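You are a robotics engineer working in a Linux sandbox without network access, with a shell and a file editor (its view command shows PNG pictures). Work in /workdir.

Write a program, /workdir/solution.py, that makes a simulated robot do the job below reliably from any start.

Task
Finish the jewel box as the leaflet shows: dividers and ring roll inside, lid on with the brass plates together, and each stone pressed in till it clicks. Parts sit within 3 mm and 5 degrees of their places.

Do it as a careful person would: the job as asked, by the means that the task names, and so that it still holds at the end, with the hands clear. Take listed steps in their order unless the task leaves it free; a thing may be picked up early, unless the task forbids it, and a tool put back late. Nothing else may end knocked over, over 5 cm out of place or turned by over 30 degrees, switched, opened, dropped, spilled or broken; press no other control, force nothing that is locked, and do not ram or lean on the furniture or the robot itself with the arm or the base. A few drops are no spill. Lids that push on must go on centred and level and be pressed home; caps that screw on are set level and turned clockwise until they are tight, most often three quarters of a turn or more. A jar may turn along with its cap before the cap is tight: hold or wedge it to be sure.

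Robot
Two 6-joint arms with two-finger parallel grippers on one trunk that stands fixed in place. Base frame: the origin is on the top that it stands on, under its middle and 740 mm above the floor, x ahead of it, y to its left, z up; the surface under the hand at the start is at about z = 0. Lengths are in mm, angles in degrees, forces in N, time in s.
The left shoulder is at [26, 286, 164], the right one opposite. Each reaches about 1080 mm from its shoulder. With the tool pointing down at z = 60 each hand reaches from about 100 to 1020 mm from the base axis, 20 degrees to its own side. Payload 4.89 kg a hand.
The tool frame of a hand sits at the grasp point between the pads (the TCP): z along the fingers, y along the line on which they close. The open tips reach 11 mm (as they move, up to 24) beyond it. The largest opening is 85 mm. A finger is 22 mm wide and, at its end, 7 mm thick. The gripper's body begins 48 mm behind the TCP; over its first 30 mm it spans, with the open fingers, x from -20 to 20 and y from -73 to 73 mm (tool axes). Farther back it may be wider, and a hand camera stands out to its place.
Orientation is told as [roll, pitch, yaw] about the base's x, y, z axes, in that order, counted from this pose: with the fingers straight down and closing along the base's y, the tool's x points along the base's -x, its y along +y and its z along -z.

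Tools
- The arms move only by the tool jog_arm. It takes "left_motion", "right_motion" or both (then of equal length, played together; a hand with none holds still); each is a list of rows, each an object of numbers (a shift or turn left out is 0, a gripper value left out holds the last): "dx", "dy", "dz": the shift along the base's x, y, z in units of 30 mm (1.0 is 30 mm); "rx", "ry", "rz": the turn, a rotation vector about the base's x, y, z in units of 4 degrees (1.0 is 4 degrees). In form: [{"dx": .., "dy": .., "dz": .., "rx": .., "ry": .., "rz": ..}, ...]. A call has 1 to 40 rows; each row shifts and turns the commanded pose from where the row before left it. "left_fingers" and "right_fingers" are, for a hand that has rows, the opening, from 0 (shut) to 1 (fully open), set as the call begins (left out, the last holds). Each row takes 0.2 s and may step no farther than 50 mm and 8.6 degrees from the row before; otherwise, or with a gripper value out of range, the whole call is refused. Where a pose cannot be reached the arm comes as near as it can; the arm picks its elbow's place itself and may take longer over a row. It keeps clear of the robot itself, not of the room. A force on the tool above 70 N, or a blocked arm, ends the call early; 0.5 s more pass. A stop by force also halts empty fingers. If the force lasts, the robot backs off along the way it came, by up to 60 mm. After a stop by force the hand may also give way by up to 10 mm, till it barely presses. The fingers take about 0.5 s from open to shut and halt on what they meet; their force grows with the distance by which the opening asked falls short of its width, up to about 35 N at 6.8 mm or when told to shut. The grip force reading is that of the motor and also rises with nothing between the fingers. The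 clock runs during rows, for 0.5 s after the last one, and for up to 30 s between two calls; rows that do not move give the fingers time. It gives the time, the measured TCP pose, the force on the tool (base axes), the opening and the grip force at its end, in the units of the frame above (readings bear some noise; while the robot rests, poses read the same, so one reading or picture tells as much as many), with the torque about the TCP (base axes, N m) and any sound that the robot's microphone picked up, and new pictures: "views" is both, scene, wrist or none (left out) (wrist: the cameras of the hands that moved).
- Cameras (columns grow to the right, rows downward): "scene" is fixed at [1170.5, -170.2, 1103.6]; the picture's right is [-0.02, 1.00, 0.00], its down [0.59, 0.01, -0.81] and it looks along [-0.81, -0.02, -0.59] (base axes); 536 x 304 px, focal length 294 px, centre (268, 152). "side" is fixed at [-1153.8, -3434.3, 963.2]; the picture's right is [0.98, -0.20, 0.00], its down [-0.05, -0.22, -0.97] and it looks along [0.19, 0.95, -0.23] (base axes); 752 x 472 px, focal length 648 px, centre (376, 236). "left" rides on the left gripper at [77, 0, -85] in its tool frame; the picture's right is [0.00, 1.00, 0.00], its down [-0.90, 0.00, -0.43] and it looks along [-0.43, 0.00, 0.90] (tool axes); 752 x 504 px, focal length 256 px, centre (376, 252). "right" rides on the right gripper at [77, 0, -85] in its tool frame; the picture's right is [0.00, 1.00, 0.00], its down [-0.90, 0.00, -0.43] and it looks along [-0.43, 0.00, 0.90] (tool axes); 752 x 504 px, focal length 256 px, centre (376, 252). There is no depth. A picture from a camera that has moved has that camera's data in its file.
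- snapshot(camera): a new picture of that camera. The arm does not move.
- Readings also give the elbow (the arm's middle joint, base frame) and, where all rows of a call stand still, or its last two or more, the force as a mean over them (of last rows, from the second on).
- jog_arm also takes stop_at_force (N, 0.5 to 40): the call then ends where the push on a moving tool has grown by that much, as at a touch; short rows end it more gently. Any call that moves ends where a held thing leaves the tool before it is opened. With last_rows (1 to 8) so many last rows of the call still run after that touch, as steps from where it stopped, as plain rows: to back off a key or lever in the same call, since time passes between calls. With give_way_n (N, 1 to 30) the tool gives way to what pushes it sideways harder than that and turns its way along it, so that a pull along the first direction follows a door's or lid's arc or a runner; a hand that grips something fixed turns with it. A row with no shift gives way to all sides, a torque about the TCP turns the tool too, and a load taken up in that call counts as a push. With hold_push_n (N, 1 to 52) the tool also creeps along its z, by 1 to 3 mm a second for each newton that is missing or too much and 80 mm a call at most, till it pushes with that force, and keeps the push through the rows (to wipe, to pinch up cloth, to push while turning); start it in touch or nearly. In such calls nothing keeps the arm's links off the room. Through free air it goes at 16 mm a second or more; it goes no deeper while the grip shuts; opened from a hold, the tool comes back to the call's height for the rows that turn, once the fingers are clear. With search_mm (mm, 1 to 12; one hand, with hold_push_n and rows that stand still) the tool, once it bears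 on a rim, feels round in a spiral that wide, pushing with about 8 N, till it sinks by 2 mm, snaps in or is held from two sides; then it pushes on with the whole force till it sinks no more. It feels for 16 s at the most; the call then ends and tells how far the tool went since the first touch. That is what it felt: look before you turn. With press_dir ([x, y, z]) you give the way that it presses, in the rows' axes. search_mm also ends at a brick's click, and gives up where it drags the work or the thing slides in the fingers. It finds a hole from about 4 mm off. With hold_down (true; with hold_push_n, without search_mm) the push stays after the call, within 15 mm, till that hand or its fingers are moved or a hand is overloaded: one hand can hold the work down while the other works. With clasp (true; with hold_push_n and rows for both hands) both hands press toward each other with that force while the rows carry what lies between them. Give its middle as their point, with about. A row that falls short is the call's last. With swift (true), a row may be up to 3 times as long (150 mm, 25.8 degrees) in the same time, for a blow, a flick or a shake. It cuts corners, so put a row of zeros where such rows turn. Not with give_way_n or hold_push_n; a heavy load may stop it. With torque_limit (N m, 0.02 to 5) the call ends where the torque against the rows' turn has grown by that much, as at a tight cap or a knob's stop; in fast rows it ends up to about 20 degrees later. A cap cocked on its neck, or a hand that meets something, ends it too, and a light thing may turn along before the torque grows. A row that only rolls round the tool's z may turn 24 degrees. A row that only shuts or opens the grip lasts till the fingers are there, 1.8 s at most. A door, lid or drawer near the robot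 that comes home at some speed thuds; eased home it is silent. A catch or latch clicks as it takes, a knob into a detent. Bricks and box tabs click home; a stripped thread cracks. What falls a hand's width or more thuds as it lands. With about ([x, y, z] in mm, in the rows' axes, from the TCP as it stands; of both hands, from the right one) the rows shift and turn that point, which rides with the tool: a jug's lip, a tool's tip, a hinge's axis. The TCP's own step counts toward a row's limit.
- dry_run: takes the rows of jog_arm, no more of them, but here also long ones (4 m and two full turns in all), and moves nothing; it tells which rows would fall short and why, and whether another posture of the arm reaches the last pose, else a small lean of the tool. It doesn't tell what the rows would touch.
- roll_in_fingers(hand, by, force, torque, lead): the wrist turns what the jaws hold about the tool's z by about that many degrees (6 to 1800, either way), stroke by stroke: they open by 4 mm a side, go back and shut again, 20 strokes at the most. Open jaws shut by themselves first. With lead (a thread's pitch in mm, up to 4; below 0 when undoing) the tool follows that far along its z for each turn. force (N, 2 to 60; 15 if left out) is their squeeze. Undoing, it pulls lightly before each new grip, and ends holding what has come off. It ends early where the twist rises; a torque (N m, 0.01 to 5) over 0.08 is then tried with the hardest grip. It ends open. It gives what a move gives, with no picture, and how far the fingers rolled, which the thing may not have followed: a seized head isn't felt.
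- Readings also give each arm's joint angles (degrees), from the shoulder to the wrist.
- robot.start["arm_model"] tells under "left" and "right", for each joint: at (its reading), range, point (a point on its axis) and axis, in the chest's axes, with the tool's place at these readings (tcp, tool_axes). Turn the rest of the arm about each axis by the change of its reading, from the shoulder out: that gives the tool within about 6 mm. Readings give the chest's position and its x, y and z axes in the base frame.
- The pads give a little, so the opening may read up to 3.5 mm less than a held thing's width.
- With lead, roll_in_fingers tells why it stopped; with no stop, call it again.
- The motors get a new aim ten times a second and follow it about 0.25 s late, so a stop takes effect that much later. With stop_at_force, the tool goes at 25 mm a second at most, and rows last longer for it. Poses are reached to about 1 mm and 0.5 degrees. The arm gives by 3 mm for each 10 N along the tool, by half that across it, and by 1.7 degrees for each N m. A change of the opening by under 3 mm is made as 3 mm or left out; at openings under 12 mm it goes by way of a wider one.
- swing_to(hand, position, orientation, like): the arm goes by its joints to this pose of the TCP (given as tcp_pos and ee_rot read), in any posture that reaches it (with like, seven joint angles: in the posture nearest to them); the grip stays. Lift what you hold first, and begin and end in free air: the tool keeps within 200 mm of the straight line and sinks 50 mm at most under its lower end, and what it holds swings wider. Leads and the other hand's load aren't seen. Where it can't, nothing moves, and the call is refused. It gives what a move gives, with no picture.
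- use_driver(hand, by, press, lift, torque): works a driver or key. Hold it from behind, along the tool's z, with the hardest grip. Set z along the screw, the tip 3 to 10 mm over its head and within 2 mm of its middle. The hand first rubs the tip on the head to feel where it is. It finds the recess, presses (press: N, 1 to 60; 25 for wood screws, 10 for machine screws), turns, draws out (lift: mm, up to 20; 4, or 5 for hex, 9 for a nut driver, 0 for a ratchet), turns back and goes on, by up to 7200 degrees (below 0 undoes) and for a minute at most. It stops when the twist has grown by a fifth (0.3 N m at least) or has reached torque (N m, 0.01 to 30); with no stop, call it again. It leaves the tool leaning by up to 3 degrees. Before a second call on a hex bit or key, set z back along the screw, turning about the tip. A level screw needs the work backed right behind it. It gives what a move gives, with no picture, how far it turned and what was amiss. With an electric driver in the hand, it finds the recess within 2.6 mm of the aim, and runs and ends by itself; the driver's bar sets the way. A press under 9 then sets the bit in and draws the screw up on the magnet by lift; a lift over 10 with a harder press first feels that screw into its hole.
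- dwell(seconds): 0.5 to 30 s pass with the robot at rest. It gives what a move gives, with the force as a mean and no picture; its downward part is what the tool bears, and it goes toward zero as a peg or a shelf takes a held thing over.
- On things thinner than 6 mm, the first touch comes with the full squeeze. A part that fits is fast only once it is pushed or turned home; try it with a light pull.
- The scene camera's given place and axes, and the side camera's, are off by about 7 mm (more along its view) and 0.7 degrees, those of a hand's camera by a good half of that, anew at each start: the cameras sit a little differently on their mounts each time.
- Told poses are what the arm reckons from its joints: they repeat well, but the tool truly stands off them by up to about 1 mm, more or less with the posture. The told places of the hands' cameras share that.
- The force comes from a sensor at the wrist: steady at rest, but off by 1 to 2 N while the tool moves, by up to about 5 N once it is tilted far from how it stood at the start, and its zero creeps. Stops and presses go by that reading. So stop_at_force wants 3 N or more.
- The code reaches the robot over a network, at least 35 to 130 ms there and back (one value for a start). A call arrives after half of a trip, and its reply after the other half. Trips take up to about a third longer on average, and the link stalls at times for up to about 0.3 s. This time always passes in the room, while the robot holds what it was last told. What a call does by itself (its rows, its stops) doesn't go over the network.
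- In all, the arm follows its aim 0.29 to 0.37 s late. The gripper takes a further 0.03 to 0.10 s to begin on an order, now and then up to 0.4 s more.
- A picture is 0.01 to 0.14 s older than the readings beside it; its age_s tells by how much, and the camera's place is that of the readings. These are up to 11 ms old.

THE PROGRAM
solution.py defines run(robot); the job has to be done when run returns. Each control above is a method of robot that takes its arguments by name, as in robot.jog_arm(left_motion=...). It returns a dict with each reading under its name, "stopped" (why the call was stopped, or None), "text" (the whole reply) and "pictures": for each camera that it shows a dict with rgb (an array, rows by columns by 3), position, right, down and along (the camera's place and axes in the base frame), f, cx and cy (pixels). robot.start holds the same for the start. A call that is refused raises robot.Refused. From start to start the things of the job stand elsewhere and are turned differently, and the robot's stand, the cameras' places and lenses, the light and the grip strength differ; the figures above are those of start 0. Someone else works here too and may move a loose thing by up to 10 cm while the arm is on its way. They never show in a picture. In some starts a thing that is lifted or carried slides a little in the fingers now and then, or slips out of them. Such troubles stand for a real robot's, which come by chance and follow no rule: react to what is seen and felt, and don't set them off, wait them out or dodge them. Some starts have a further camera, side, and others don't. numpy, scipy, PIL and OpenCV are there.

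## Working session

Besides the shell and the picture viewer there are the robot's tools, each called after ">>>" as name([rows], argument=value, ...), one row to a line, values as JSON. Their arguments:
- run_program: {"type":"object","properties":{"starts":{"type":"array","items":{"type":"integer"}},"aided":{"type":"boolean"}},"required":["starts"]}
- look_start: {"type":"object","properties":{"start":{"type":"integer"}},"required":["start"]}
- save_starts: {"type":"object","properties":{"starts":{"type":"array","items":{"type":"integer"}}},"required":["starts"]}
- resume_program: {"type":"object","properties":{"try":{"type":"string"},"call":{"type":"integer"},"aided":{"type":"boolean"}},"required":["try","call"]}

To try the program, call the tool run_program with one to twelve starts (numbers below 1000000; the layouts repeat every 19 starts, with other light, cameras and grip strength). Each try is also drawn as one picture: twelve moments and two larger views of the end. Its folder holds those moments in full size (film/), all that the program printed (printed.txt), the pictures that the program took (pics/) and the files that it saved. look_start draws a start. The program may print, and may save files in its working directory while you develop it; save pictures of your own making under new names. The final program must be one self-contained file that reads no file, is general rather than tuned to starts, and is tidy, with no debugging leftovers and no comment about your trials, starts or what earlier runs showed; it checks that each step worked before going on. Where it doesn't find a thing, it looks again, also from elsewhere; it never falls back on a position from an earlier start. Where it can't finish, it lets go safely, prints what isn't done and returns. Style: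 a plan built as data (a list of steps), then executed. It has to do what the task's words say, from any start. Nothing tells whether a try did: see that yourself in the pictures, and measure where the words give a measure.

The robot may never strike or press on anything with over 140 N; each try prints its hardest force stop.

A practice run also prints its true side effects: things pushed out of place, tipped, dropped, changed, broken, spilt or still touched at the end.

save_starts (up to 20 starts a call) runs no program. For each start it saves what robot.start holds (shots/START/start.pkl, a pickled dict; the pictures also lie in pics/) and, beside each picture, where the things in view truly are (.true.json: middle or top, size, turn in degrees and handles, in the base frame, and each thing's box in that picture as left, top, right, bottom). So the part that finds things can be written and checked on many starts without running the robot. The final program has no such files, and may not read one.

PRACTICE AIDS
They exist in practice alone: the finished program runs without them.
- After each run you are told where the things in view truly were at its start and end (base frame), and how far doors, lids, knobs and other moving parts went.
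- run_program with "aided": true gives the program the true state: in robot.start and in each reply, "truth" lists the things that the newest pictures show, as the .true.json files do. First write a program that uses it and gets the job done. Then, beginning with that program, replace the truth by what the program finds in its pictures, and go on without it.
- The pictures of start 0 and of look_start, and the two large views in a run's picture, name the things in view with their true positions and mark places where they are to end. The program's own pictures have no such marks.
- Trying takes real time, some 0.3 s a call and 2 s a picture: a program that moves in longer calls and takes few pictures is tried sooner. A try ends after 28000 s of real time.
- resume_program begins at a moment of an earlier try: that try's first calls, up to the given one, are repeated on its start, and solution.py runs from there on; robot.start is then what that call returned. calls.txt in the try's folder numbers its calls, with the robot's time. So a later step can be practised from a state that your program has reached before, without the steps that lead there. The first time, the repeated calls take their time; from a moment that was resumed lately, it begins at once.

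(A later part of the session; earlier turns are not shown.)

```bash
cd /workdir; cat src/f_*.py src/g_*.py
```

```text
# ---------------------------------------------------------------- the arms

DOWN = np.diag([-1.0, 1, -1, 1])     # the tool pointing down, closing along y
HIGH = 340                           # a TCP height that clears everything on the table
CLEAR = 58                           # the height that hand and load keep to on their way
OPEN_TABLE = np.array([420, 0])      # well away from the mast and from both arms' feet
Posture = namedtuple("Posture", "fine radius spin joints")


class Trouble(Exception):
    """Something did not go as planned: look again and retry."""


class OutOfReach(Trouble):
    """This arm cannot get there: the other one may."""


@lru_cache(None)
def outline_points(shape):
    return np.vstack([shape.edges[::2, 0], shape.skin[0], shape.points])


def between(start, goal, share, extra_turn=0):
    """Tool poses at these shares of the straight way: yaw and lean change evenly."""
    def split(pose):
        x, y, z, w = Rotation.from_matrix((pose @ DOWN)[:3, :3]).as_quat()
        yaw = np.degrees(2 * np.arctan2(z, w))
        return yaw, turn_of(turn(z=-yaw) @ pose @ DOWN)

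    (yaw, lean), (last_yaw, last_lean) = split(start), split(goal)
    swing = wrapped(last_yaw - yaw) + extra_turn
    return np.array([shift(*(start[:3, 3] + s * (goal - start)[:3, 3])) @ turn(z=yaw + s * swing) @
                     turn(*(lean + s * (last_lean - lean))) @ DOWN for s in share])


def steps_of(path):
    """The shifts and rotation vectors from each pose of a path to the next."""
    turns = path[1:, :3, :3] @ path[:-1, :3, :3].transpose(0, 2, 1)
    return np.diff(path[:, :3, 3], axis=0), Rotation.from_matrix(turns).as_rotvec(degrees=True)


def paced(path, stride, twist):
    """The same way in even steps of at most `stride` mm and `twist` degrees, eased at the ends."""
    shifts, turns = steps_of(path)
    clock = np.r_[0, np.cumsum(np.maximum(norm(shifts, axis=1) / stride,
                                          norm(turns, axis=1) / twist) + 1e-9)]
    sizes = np.r_[0.4, np.ones(int(np.ceil(max(clock[-1] - 0.8, 0)))), 0.4]
    poses = [path[0]]
    for moment in np.cumsum(sizes) / sizes.sum() * clock[-1]:
        k = min(np.searchsorted(clock, moment), len(clock) - 1) - 1
        share = (moment - clock[k]) / (clock[k + 1] - clock[k])
        poses.append(placed(turn(*(share * turns[k])) @ path[k], path[k, :3, 3] + share * shifts[k]))
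    return np.array(poses)


def rows_of(path):
    return [dict(zip(("dx", "dy", "dz", "rx", "ry", "rz"), map(float, np.r_[way / 30, twist / 4])))
            for way, twist in zip(*steps_of(path))]


class Arm:
    """One arm with its hand and camera."""

    def __init__(self, robot, side):
        self.robot, self.side, self.sign = robot, side, 1 if side == "left" else -1
        self.base = np.array(robot.start["arm_model"][side]["point"][0])
        self.lens, self.calibrated, self.parked = np.zeros(6), False, False
        self.load = self.hold = None      # the thing in the fingers and its pose in the tool frame
        self.clicked = False              # whether the last sound was of a stone going home
        self.dead_ends = []               # tool poses that the arm has failed to get to
        self.read(robot.start)

    def read(self, reply):
        self.pose = shift(*reply[self.side + "_tcp_pos"])
        self.pose[:3, :3] = Rotation.from_euler("xyz", reply[self.side + "_ee_rot"], True).as_matrix()
        self.pose = self.pose @ DOWN
        self.opening = float(np.clip(reply[self.side + "_width"], 0, 85))
        heard = str(reply.get("heard"))
        if "snap" in heard or "pop" in heard:
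            self.clicked = heard.rfind("snap") > heard.rfind("pop")
        if self.load:
            self.load.pose = self.pose @ self.hold

    def posture(self, poses):
        """Whether the arm can take these tool poses, and where its wrist and forearm then are."""
        along, across = poses[:, :3, 2], -poses[:, :3, 0]
        wrist = poses[:, :3, 3] - 242 * along
        x, y, _ = (wrist - self.base).T
        radius = np.minimum(np.hypot(x, y), norm((wrist + 112 * along - self.base)[:, :2], axis=1))
        heading = np.arctan2(y, x) + self.sign * np.arcsin(np.minimum(134 / np.hypot(x, y), 1))
        ahead = np.c_[np.cos(heading), np.sin(heading), 0 * x]
        left = np.cross([0, 0, 1], ahead)
        axis = unit(np.cross(along, left))
        knuckle = wrist - 100 * axis
        out, up = ((knuckle - self.base) * ahead).sum(1), knuckle[:, 2] - 164
        bend = np.arccos(np.clip((out ** 2 + up ** 2 - 425 ** 2 - 392 ** 2) / (2 * 425 * 392), -1, 1))
        rise = np.arctan2(up, out) + np.arctan2(392 * np.sin(bend), 425 + 392 * np.cos(bend))
        spin = np.degrees(np.arctan2((np.cross(across, axis) * along).sum(1), (axis * across).sum(1)))
        fine = ((radius > 210) & (bend > 0.25) & (bend < 2.8) & (abs(spin) < 172) &
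                (abs((along * left).sum(1)) < 0.9))
        elbow = self.base + [0, 0, 164] + 425 * (ahead * np.cos(rise)[:, None] +
                                                 np.outer(np.sin(rise), [0, 0, 1]))
        forearm = knuckle + 127 * self.sign * left
        joints = [wrist + 50 * along, wrist, wrist - 45 * along, knuckle, (knuckle + forearm) / 2]
        joints += [forearm + share * (elbow - forearm) for share in (0, 0.2, 0.4, 0.6)]
        joints += [elbow - aside * self.sign * left for aside in (70, 140, 180)]
        return Posture(fine, radius, spin, np.stack(joints, 1))

    def links_gap(self, posture, terrain):
        return terrain.gap(posture.joints, 45) - 45

    def route(self, goal, terrain, start=None, opening=None, load=None):
        """A clear path to a tool pose, or None.  It passes over what is known and over CLEAR."""
        if any(alike(goal, pose, 15, 10) for pose in self.dead_ends):
            return None
        start = self.pose if start is None else start
        points = outline_points(hand_shape(round(self.opening if opening is None else opening)))
        if load is not None:
            points = np.vstack([points, load])
        way = (goal - start)[:3, 3] * [1, 1, 0]
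        share = np.linspace(0, 1, 14 + int(norm(way) / 14))
        best, margin = (np.inf, None), 22 if load is None else 15
        for extra_turn in (0, 360, -360):
            straight = between(start, goal, share, extra_turn)
            for bulge in (0, 0.2, -0.2, 0.45, -0.45):
                path = straight.copy()
                path[:, :3, 3] += np.outer(bulge * np.sin(np.pi * share), np.cross([0, 0, 1], way))
                posture = self.posture(path)
                if not posture.fine[1:].all() or abs(np.diff(posture.spin)).max() > 90:
                    continue
                swept = apply(path, points)
                gap = np.minimum(terrain.gap(swept, 14), self.links_gap(posture, terrain))
                lack = np.maximum(margin - gap, CLEAR - swept[..., 2].min(1))
                need = path[:, 2, 3] + np.maximum(lack, 0)
                shifts, turns = steps_of(path)
                run = np.r_[0, np.cumsum(norm(shifts[:, :2], axis=1) + 1.5 * norm(turns, axis=1))]
                path[:, 2, 3] = (need - np.maximum(abs(run[:, None] - run) - 15, 0)).max(1)
                cost = run[-1] + 4 * path[:, 2, 3].mean() + 3 * np.maximum(250 - posture.radius, 0).max()
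                if cost < best[0] and need.max() < 480 and self.posture(path).fine[1:].all():
                    best = cost, np.array([start, *path, goal])
                    if not bulge and posture.radius.min() > 250 and need.max() < max(need[0], need[-1]) + 60:
                        break
        return best[1]

    def reaches(self, path):
        """Asks the robot whether it can follow a path that begins at the tool."""
        coarse = np.array(path)[np.unique(np.linspace(0, len(path) - 1, 40).round().astype(int))]
        try:
            reply = self.robot.dry_run(**{self.side + "_motion": rows_of(coarse)})
        except self.robot.Refused:
            return False
        return "fall short" not in reply["text"]

    def jog(self, rows, fingers=None, **options):
        """Runs rows; tells why they were stopped early, if they were."""
        if fingers is not None:
            options[self.side + "_fingers"] = float(np.clip(fingers / 85, 0, 1))
        width = self.opening
        for first in range(0, len(rows), 40):
            reply = self.robot.jog_arm(**{self.side + "_motion": rows[first:first + 40]}, **options)
            self.read(reply)
            if self.load and fingers is None and (self.opening < 0.5 * width or
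                                                  "left the tool" in (reply["stopped"] or "")):
                part, self.load = self.load, None
                part.lose()
                raise Trouble(f"the {part.name} slipped out of the fingers")
            if reply["stopped"]:
                return reply["stopped"]
        return None

    def follow(self, path, stride=None, fingers=None):
        """Moves along a path through free air."""
        stride = stride or (26 if self.load else 45)
        rows = rows_of(paced(np.array(path), stride, 6 if self.load else 8))
        stopped = self.jog(rows + [{"dx": 0.0}], fingers)
        if stopped or not alike(self.pose, path[-1], 5, 3):
            if not stopped or "blocked" in stopped:
                self.dead_ends.append(path[-1])
            self.rise(40)
            raise Trouble("the hand was stopped on its way" if stopped else "the arm fell short")

    def go(self, goal, stride=None, fingers=None):
        self.follow([self.pose, goal], stride, fingers)

    def aim(self, goal, within=(0.4, 0.4, 2)):
        """Goes to a pose close by, and again while it lands too far off in x, y or z."""
        for _ in range(4):
            if (abs(self.pose - goal)[:3, 3] < within).all() and norm(turn_of(self.pose @ inv(goal))) < 0.3:
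                break
            self.go(goal, 15)

    def feel(self, goal, force, stride=4):
        """Moves straight to a pose but stops at a touch; tells whether it touched."""
        rows = rows_of(paced(np.array([self.pose, goal]), stride, 2))
        return bool(self.jog(rows, stop_at_force=force))

    def wiggle(self, twist):
        """Bears lightly on what the held part has met; circles and twists so that it can drop in."""
        sizes = np.r_[0, np.linspace(0.25, 1, 36), 0.4, 0]
        self.jog(rows_of(np.array([
            shift(2 * size * np.cos(0.8 * k), 2 * size * np.sin(0.8 * k)) @
            placed(turn(z=twist * size * np.sin(1.3 * k)) @ self.pose, self.pose[:3, 3])
            for k, size in enumerate(sizes)])), hold_push_n=4, press_dir=[0, 0, -1])

    def press(self, *forces):
        """Presses straight down with each force in turn, till a click is heard."""
        for force in forces:
            if not self.clicked:
                self.feel(shift(z=-force / 3 - 14) @ self.pose, force, 1.5)

    def draw_back(self, distance):
        """Moves back along the fingers."""
        self.jog(rows_of(paced(np.array([self.pose, self.pose @ shift(z=-distance)]), 20, 8)))

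    def rise(self, distance):
        self.jog(rows_of(paced(np.array([self.pose, shift(z=distance) @ self.pose]), 12, 8)))

    def set_fingers(self, opening):
        self.jog([{"dx": 0.0}] * 3, opening)

    def release(self, opening):
        self.load = None
        self.set_fingers(opening)

    def arc(self, top, heading):
        """A path from a high pose round the arm's own base, at whose end the tool points down."""
        x, y, _ = top[:3, 3] - self.base
        first, radius = np.degrees(np.arctan2(y, x)), np.hypot(x, y)
        spin = self.posture(top[None]).spin[0]
        share = np.linspace(0, 1, 30)
        level = between(turn(z=-first) @ top, DOWN, share)
        if abs(spin + wrapped(-yaw_of(level[0] @ DOWN))) > 90:
            level = between(turn(z=-first) @ top, DOWN, share, -360 * np.sign(spin))
        return [shift(*self.base) @ turn(z=first + s * (heading - first)) @
                placed(pose, [radius + min(2 * s, 1) * (450 - radius), 0, top[2, 3] + s * (HIGH - top[2, 3])])
                for s, pose in zip(share, level)]

    def swing(self, heading):
        """Rises, toward the open table if the robot is in the way, and swings to a heading."""
        here, height = self.pose[:2, 3], max(HIGH, self.pose[2, 3])
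        tops = [placed(self.pose, [*(here + share * (OPEN_TABLE - here)), height])
                for share in (0, 0.3, 0.6, 1)]
        paths = [[*between(self.pose, top, np.linspace(0, 1, 9)), *self.arc(top, heading)] for top in tops]
        self.follow(next(filter(self.reaches, paths), paths[0]))

    def look(self):
        return View(self.robot.snapshot(camera=self.side)["pictures"][self.side], self.lens, self.opening)


# ---------------------------------------------------------------- ways to hold a part

Grip = namedtuple("Grip", "tool width cost")      # the tool's pose in the part's frame
Move = namedtuple("Move", "cost grip opening goal final")
Hold = namedtuple("Hold", "widths tips offsets leans")

# For seating a part: the width across each direction of closing, the finger tips' height over
# the part's foot, and how far off its middle and how leaning the fingers may be.
HOLDS = {
    "short divider": Hold({0: 6}, 11, (0, 20, -20), (0, 20, -20)),
    "long divider": Hold({0: 6}, 11, (0, 15, 35, -45), (0, 20, -20)),
    "ring roll": Hold({0: 36}, 10, (0,), (0,)),
    "lid": Hold({yaw: 20 for yaw in range(0, 180, 15)}, 25.5, (0,), (0, 15, -15)),
    "oval": Hold({0: 32, 90: 22}, 4.6, (0,), (0,)),
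    "round": Hold({yaw: 21 for yaw in range(0, 180, 15)}, 4.6, (0,), (0,)),
    "square": Hold({0: 19, 90: 19}, 4.6, (0,), (0,)),
}


@lru_cache(None)
def seating_grips(kind):
    hold, grips = HOLDS[kind], []
    for (yaw, width), side, offset, lean in product(hold.widths.items(), (0, 180), hold.offsets,
                                                    hold.leans):
        slant = np.radians(lean)
        tips = shift(offset - 9 * np.tan(slant), 0, hold.tips + 11 * abs(np.sin(slant)))
        tool = turn(z=yaw) @ tips @ turn(y=lean) @ turn(z=side) @ DOWN @ shift(z=-tip_reach(width))
        grips.append(Grip(tool, width, abs(offset) / 2 + abs(lean) + 3 * (width - min(hold.widths.values()))))
    return grips


@lru_cache(None)
def dense_points(shape):
    return np.vstack([solid.skin(max(0.7, shape.radius / 40))[0] for solid in shape.solids])


def shifting_grips(shape, pose, goal, terrain):
    """Grips by which a part can be taken as it lies and be set down as in the goal."""
    cloud, ups, grips = dense_points(shape), np.array([pose[2, :3], goal[2, :3]]), []
    lowest = (cloud @ ups.T).min(0) + (1.5, -2.5 if tilt_of(goal) < 1 else 0.5)
    closings = [turn(z=yaw) for yaw in range(0, 360, 15 if len(shape.spins) > 4 else 90)]
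    steepest, least, offsets = 61, 0.25, (0, 1.5, -1.5, 3, -3, 6, -6)
    if shape.radius > 40:
        closings += [turn(x=90), turn(x=-90)]
        steepest, least, offsets = 76, 0.08, (0, 6, -6, 15, -15, 25, -25, 33, -33)
    for closing in closings:
        across = cloud @ closing[:3, 1]
        width = np.ptp(across)
        if width > 81 or (abs(ups @ closing[:3, 1]) > (0.75, 0.1)).any():
            continue
        faces = cloud[across > across.max() - 0.8], cloud[across < across.min() + 0.8]
        tips = np.array(list(product((-11, 11), span(width / 2 + 9), [0])))
        hand = outline_points(hand_shape(round(min(width + 8, 85))))
        fingers = hand[hand[:, 2] > -20] - [0, 0, tip_reach(width)]
        for lean in range(0, 360, 15):
            frame = shift(*shape.centre) @ closing @ turn(y=lean) @ DOWN
            downs = -ups @ frame[:3, 2]
            tilts = np.degrees(np.arccos(np.clip(downs, -1, 1)))
            if tilts.max() > steepest:
                continue
            pads, best = [apply(inv(frame), face) for face in faces], (least, None)
            for offset in offsets:
                heights = (apply(frame @ shift(offset), tips) @ ups.T).min(0) - lowest
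                depths = min(12, *heights / downs) - np.arange(0, 24, 1.5)
                trials = apply(pose @ frame @ shift(offset), fingers + np.outer(depths, [0, 0, 1])[:, None])
                depth = max(depths[terrain.gap(trials, 1) > 0.3], default=-np.inf)
                covered = min(((abs(pad[:, 0] - offset) < 11) & (pad[:, 2] < depth)).mean() for pad in pads)
                covered = min(1, covered * max(1, np.ptp(pads[0][:, 0]) / 22)) - abs(offset) / 200
                if covered > best[0]:
                    best = covered, frame @ shift(offset, 0, depth - tip_reach(width))
            if best[1] is not None:
                grips.append(Grip(best[1], width, 60 * (1 - best[0]) + (tilts ** 2).sum() / 200 + width / 4))
    return grips


def strain(arm, tools, opening, terrain):
    """The cost of these tool poses: endless where they cannot be taken, high where it is tight."""
    posture = arm.posture(tools)
    points = apply(tools, outline_points(hand_shape(round(opening))))
    cost = np.maximum(260 - posture.radius, 0) / 2 + np.maximum(abs(posture.spin) - 60, 0) / 12
    for margin, price in ((1, np.inf), (4, 25), (9, 10), (16, 4)):
        cost = cost + np.where(terrain.gap(points, margin) < 0, price, 0)
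    fine = (posture.fine & arm.posture(tools @ shift(z=-60)).fine &
            (arm.links_gap(posture, terrain) > 5))
    return np.where(fine, cost, np.inf)


def pick_options(arm, pose, grips, terrain):
    """(cost, grip, opening) for the grips by which the arm can take a part, cheapest first."""
    options = []
    for width in {round(grip.width) for grip in grips}:
        some = [grip for grip in grips if round(grip.width) == width]
        tools = np.array([pose @ grip.tool for grip in some])
        wide, narrow = min(width + 18, 85), min(width + 8, 85)
        costs = strain(arm, tools, wide, terrain), strain(arm, tools, narrow, terrain) + 20
        options += [(min(a, b) + grip.cost, grip, wide if a <= b else narrow)
                    for a, b, grip in zip(*costs, some) if min(a, b) < np.inf]
    return sorted(options, key=lambda option: option[0])


def release_pose(kind, tool, width, terrain):
    """Where the tool lets go: at the seat, or just above it if the fingers do not fit beside it."""
    if kind != "ring roll":
        return tool
    fingers = apply(tool, outline_points(hand_shape(round(width + 8))))
    return shift(z=2 - terrain.gap(fingers, 2)) @ tool


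def seating_moves(arm, part, seat, terrain):
    """Moves that take the part straight to its seat."""
    moves = []
    for (cost, grip, opening), spin in product(pick_options(arm, part.pose, seating_grips(part.kind),
                                                            terrain), part.shape.spins):
        moves.append(Move(cost, grip, opening, seat @ turn(z=spin), True))
    costs = np.full(len(moves), np.inf)
    for width in {move.grip.width for move in moves}:
        some = [k for k, move in enumerate(moves) if move.grip.width == width]
        tools = np.array([release_pose(part.kind, moves[k].goal @ moves[k].grip.tool, width, terrain)
                          for k in some])
        picks = np.array([part.pose @ moves[k].grip.tool for k in some])
        costs[some] = (strain(arm, tools, width + 8, terrain) +
                       abs(arm.posture(tools).spin - arm.posture(picks).spin) / 20)
    return [move._replace(cost=move.cost + cost) for move, cost in zip(moves, costs) if cost < np.inf]


def free_spots(part, arms, terrain):
    """Bare places near the part that both arms reach, the best first."""
    spots = np.array(list(product(range(130, 560, 15), range(-330, 340, 15), [0])), float)
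    reach = int(part.shape.radius)
    crowding = sum(terrain.under(spots, reach + margin) > 0 for margin in (8, 25, 45, 65))
    cost = norm(spots - part.centre, axis=1) + np.choose(crowding, [0, 100, 300, 900, np.inf])
    cost += 4 * np.maximum(220 - norm(spots, axis=1), 0)
    for arm in arms:
        cost += 8 * np.maximum(300 - norm(spots - arm.base, axis=1), 0)
    chosen = []
    while len(chosen) < 6 and cost.min() < np.inf:
        chosen.append(spots[cost.argmin()])
        cost[norm(spots - chosen[-1], axis=1) < 60] = np.inf
    return chosen


def ways_to_lie(shape, spots):
    """For each way of lying, the best first: a cost, and the poses on all spots."""
    for rank, rest in enumerate(shape.rests if spots else ()):
        poses = np.array([resting(shape, rest, yaw, spot) for spot in spots for yaw in range(0, 360, 30)])
        spins = shape.spins[::1 + len(shape.spins) // 12] if rest not in (UPRIGHT, UPSIDE_DOWN) else [0]
        yield 200 + 150 * rank, [poses @ turn(z=spin) for spin in spins]


def put_options(arm, tools, width, spin, terrain):
    """(cost, tool pose) for those of these poses at which the arm can let go, cheapest first."""
    drop = np.maximum(0.5 - apply(tools, hand_shape(round(width)).points)[..., 2].min(1), 0)
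    tools = tools + drop[:, None, None] * (shift(z=1) - shift())
    costs = (strain(arm, tools, min(width + 10, 85), terrain) + np.where(drop < 4.5, 3 * drop, np.inf) +
             abs(arm.posture(tools).spin - spin) / 20 + np.linspace(0, 30, len(tools)))
    return [(costs[k], tools[k]) for k in np.argsort(costs) if costs[k] < np.inf]


def shifting_moves(arm, part, goals, terrain):
    """Moves that set the part down in one of these poses, which all have the same side up."""
    grips = (seating_grips("lid") if part.kind == "lid" else
             shifting_grips(part.shape, part.pose, goals[0], terrain))
    moves = []
    for cost, grip, opening in pick_options(arm, part.pose, grips, terrain)[:30]:
        spin = arm.posture((part.pose @ grip.tool)[None]).spin
        moves += [Move(cost + more, grip, opening, tool @ inv(grip.tool), False)
                  for more, tool in put_options(arm, goals @ grip.tool, grip.width, spin, terrain)[:3]]
    return moves


def moves_for(arm, part, seat, spots, terrain):
    """The arm's moves that bring a part to its seat, and then those to a better place; the best first."""
    if tilt_of(part.pose) < 6:
        yield from sorted(seating_moves(arm, part, seat, terrain), key=lambda move: move.cost)[:40]
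    for detour, variants in ways_to_lie(part.shape, spots):
        moves = [move._replace(cost=move.cost + detour)
                 for goals in variants for move in shifting_moves(arm, part, goals, terrain)]
        yield from sorted(moves, key=lambda move: move.cost)[:90]
```

```bash
cd /workdir; cat src/h_*.py
```

```text
# ---------------------------------------------------------------- moving about and looking

MAST = Shape([tower(ellipse(48, 48), [(1, 0), (1, 55)], "black"), block((-150, 45), 20, (0, 900), "black")])
ARM_FOOT = Shape([tower(ellipse(76, 76), [(1, 0), (1, 100)], "black"),
                  tower(ellipse(62, 62), [(1, 0), (1, 235)], "black")])
NEXT_PLACE = Shape([block((170, 800), (-740, -620), (0, 270), "black"),     # someone else's work
                    block((460, 800), (-620, -480), (0, 270), "black")])
SURVEY = [(440, 250, 0), (440, -200, 0), (280, -230, 12), (270, 90, 12)]   # TCP x, y and pitch
VARIATIONS = [(0, 0, 0, -20), (30, -60, -20, 30), (-40, -150, -60, -45), (-20, 70, -60, 5)]   # x, y, z, yaw
SLOTS = 26


class Station:
    """The two arms, of which one works at a time, and what their cameras have seen."""

    def __init__(self, robot):
        self.arms = [Arm(robot, "left"), Arm(robot, "right")]
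        self.fixtures = [(MAST, shift()), (NEXT_PLACE, shift()),
                         *[(ARM_FOOT, shift(*arm.base)) for arm in self.arms]]
        kinds = ["box", "leaflet", "lid", "tray", "bead", "board", "rack", "long divider",
                 "short divider", "ring roll"] + [kind for kind, cups in CUPS.items() for _ in cups]
        self.scene = Scene([Thing(kind) for kind in kinds])
        self.variations = cycle(VARIATIONS)

    def thing(self, kind):
        return next(thing for thing in self.scene.things if thing.kind == kind)

    def terrain(self, *left_out):
        return Terrain(self.scene.bodies(self.arm.load, *left_out) + self.fixtures)

    def way_to(self, goal, fingers=None, terrain=None):
        arm = self.arm
        load = None
        if arm.load:      # it may have swung in the fingers
            load = np.vstack([apply(turn(y=swing) @ arm.hold, outline_points(arm.load.shape)[::2])
                              for swing in (-12, 0, 12)])
        path = arm.route(goal, terrain or self.terrain(), opening=fingers, load=load)
        return path if path is not None and arm.reaches(path) else None

    def starts(self):
        """Yields twice: with the hand where it is, and after it has drawn back over the open table."""
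        yield
        self.arm.swing(-25 * self.arm.sign)
        yield

    def travel(self, *goals):
        """Goes to the first of these tool poses to which there is a way, and gives that pose."""
        terrain = self.terrain()
        for _ in self.starts():
            for goal in goals:
                path = self.way_to(goal, terrain=terrain)
                if path is not None:
                    self.arm.follow(path)
                    return goal
        raise OutOfReach("there is no clear way for the hand")

    def park(self, arm):
        if not arm.parked:
            arm.swing(140 * arm.sign)
            arm.parked = True

    def use(self, arm):
        """Parks the other arm behind the robot and brings this one out."""
        self.park(next(other for other in self.arms if other is not arm))
        self.arm = arm
        if arm.parked:
            arm.swing(-25 * arm.sign)
            arm.parked = False

    def look(self):
        """Takes a picture and follows up anything that is no longer where it was."""
        view = self.arm.look()
        for thing in self.scene.things if self.arm.calibrated else ():
            if thing.pose is not None and thing.base is None and thing is not self.arm.load:
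                self.scene.follow(thing, view)
        return view

    def lookouts(self, thing, slant, earlier, facing, terrain):
        """Tool poses from which the camera sees a thing or its last place at this slant, the best first."""
        arm, lost = self.arm, thing.pose is None
        target, radius = (thing.last_seen * [1, 1, 0], 330) if lost else (thing.centre, thing.shape.radius)
        others = self.scene.bodies(thing, thing.base) + self.fixtures
        pitch, yaws = min(0, 25.4 + (12 if radius < 25 else -6) - slant), np.arange(0, 360, 15)
        sights = np.array([(turn(z=yaw) @ turn(y=-slant))[:3, 2] for yaw in yaws])
        faults = 400.0 * (cast(others, target + [0, 0, 4], sights)[0] < 250)
        for view in earlier:
            faults += 900 * np.maximum(sights @ unit(view.eye - target) - 0.7, 0)
        if facing is not None:
            faults += 900 * (1 - abs(np.cos(np.radians(yaws - facing))))
        distances = np.array([170, 215, 280]) + radius / 3
        tools = np.array([shift(*target + distance * sight) @ turn(z=yaw) @ turn(y=pitch) @ DOWN @
                          shift(*-MOUNT[:3, 3])
                          for yaw, sight in zip(yaws, sights) for distance in distances])
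        spins = arm.posture(np.array([arm.pose, *tools])).spin
        costs = (strain(arm, shift(z=-18) @ tools, 85, terrain) + np.add.outer(faults, distances).ravel() +
                 abs(spins[1:] - spins[0]) / 3 + norm((tools - arm.pose)[:, :3, 3], axis=1) / 5)
        return [tools[k] for k in np.argsort(costs)[:16] if costs[k] < np.inf]

    def look_at(self, thing, slant, earlier=(), facing=None):
        """A close view of a thing from a new side, if possible at this slant from the vertical."""
        terrain, fingers = self.terrain(), None if self.arm.load else 85
        for _ in self.starts():
            for angle in (slant, 34, 56):
                for tool in self.lookouts(thing, angle, earlier, facing, terrain):
                    path = self.way_to(tool, fingers, terrain)
                    if path is not None:
                        self.arm.follow(path, fingers=fingers)
                        return self.look()
        raise OutOfReach(f"the {thing.name} cannot be looked at")

    def look_for(self, thing):
        """Searches round the place where a thing has gone missing."""
        views, thing.missing = [], False
        while thing.pose is None and len(views) < 3:
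            views.append(self.look_at(thing, 20 * bool(views), views))
            self.scene.find(thing, views, thing.last_seen, 130 + 60 * len(views))

    def survey(self):
        """Looks over the whole table, each time from other places, and finds whatever is not known."""
        arm, views = self.arm, []
        ahead, aside, up, yaw = next(self.variations)
        self.use(arm)
        arm.go(placed(arm.pose, [*arm.pose[:2, 3], HIGH]), fingers=85)
        for x, y, pitch in SURVEY:
            tool = (shift(x + ahead, (y + aside) * arm.sign, HIGH + up) @ turn(z=yaw * arm.sign) @
                    turn(y=pitch) @ DOWN)
            path = self.way_to(tool)
            if path is not None:
                arm.follow(path)
                views.append(self.look())
        self.search(views)
        if not arm.calibrated and self.thing("box").pose is not None:
            self.calibrate(views)
            for thing in self.scene.things:
                if thing.base in (None, self.thing("rack")) and thing.kind != "box":
                    thing.base = thing.own_pose = None
            self.search(views)

    def search(self, views):
        box = self.thing("box")
        for thing in self.scene.things:
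            if thing.pose is not None or thing.base is not None:
                continue
            if thing.kind == "leaflet" and box.pose is not None:
                self.scene.find(thing, views, box.centre, 520)
            elif not (thing.kind.endswith("divider") and self.find_in_rack(thing, views)):
                if self.scene.find(thing, views) and thing.kind in ("box", "lid", "rack", "board"):
                    if thing.level is None or thing.last_pose is None:
                        self.scene.settle(thing, views)

    def find_in_rack(self, divider, views, least=0.18):
        """Tries the divider in either slot of the rack; tells whether it stands there."""
        rack, shape = self.thing("rack"), divider.shape
        if rack.pose is None:
            return False
        others = self.scene.bodies(divider)
        taken = [thing.own_pose[1, 3] for thing in self.scene.riders(rack)]
        evidence = Evidence(shape, views, others)

        def likeliest(poses):
            return max(poses, key=lambda pose: 3 * edge_support(shape, pose, views, others)[0] +
                       evidence.agreement(pose)[0])

        pose = likeliest(rack.pose @ shift(x, y, 4) for x in range(-12, 13, 3) for y in span(SLOTS)
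                         if all(y * other < 0 for other in taken))
        pose = likeliest(pose @ shift(z=4) @ turn(x=lean) @ shift(z=-4) for lean in (0, 6, -6, 12, -12))
        pose = fit([(shape, pose)], views, others, (5, 0.5, 0.5, 1, 0.3, 0.5), (3, 2, 1.5), rack.pose)[0]
        if evidence.likeness(pose) < least:
            return False
        divider.base = rack
        divider.pose = pose
        return True

    def stands_in_rack(self, part, views):
        """Finds the rack's dividers anew in close views; tells whether this part is one of them."""
        rack, rough = self.thing("rack"), part.pose
        if not (part.kind.endswith("divider") and part.is_near(rack, 60)):
            return False
        self.refit(rack, views)
        dividers = [thing for thing in self.scene.things if thing.base is rack or thing is part]
        for divider in dividers:
            divider.lose()
        for divider in dividers:
            self.find_in_rack(divider, views, 0.5 if divider is part else 0.18)
        if part.pose is None:
            part.pose = rough
        return part.base is rack

    @staticmethod
    def find_notch(divider, view):
        """Tells whether the notch shows, dark over the slot's edge; that decides which end is which."""
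        face = 3 * np.sign(apply(inv(divider.pose), view.eye)[1])
        patches = np.array([list(product((x - 2, x, x + 2), [face], (10, 11.5))) for x in span(-CROSSING)])
        here, opposite = sample(view.colours, view.project(apply(divider.pose, patches)))[..., 0].mean(1)
        if opposite < here:
            divider.pose = divider.pose @ turn(z=180)
        return abs(here - opposite) > 0.3

    def calibrate(self, views=()):
        """Learns how the camera sits on the hand by looking at the box from several sides."""
        box, close = self.thing("box"), []
        for slant, side in ((32, 90), (8, 0), (32, 90), (25, 0)):
            close.append(self.look_at(box, slant, close, yaw_of(box.pose) + side))
        views, things = close + list(views), [box] if box.base is None else [box.base, box]
        for reaches in ((22, 15, 10, 7, 5), (9, 6, 4, 2.5, 1.5)):
            if box.pose is None:
                raise Trouble("the box is not where it was")
            poses = fit([thing.body for thing in things], views, self.scene.bodies(*things), LEVEL,
                        reaches, calibrate=True)
            things[0].pose = poses[0]
        if box.base is None and not self.scene.riders(box):
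            self.scene.settle(box, views)
        self.arm.calibrated = True

    def refit(self, thing, views, play=NEARLY_LEVEL):
        """Fits a known thing closely; gives the share of its edges that are there."""
        others = self.scene.bodies(thing)
        pose = fit([thing.body], views, others, play, (5, 3, 1.5))[0]
        support, total = edge_support(thing.shape, pose, views, others)
        thing.pose = pose
        return support / max(total, 1) + 0.35

    def track(self, thing, view):
        """Fits a thing in a close view, also if it has been moved a little; tells whether it is there."""
        if thing.pose is not None and self.refit(thing, [view]) < 0.45:
            self.scene.refind(thing, view)
            if thing.pose is not None:
                thing.pose = fit([thing.body], [view], self.scene.bodies(thing), LEVEL, (12, 8, 5))[0]
                if self.refit(thing, [view]) < 0.4:
                    self.scene.doubt(thing)
        return thing.pose is not None

    def inspect(self, part):
        """Looks at a part closely, from as many sides as it takes to tell how it lies."""
        rack, views = self.thing("rack"), []
        for slant in (0, 48, 48, 48):
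            broadside = part.base is rack or (part.kind.endswith("divider") and len(views) < 2)
            try:
                views.append(self.look_at(part, slant, views, yaw_of(part.pose) + 90 if broadside else None))
            except OutOfReach:
                if len(views) < 2:
                    raise
                break
            if len(views) == 1 and part.is_near(rack, 130):
                self.track(rack, views[0])      # it is light, and easily nudged
            if part.pose is None:
                raise Trouble(f"the {part.name} is not where it was")
            if self.stands_in_rack(part, views):
                if part.kind == "short divider" or (slant and self.find_notch(part, views[-1])):
                    break
            else:
                likeness, lead = self.scene.settle(part, views)
                if likeness < 0.15:
                    self.scene.doubt(part)
                    raise Trouble(f"the {part.name} is not where it was")
                if lead > 100 and len(views) > (part.kind != "lid"):
                    break
        return views
```

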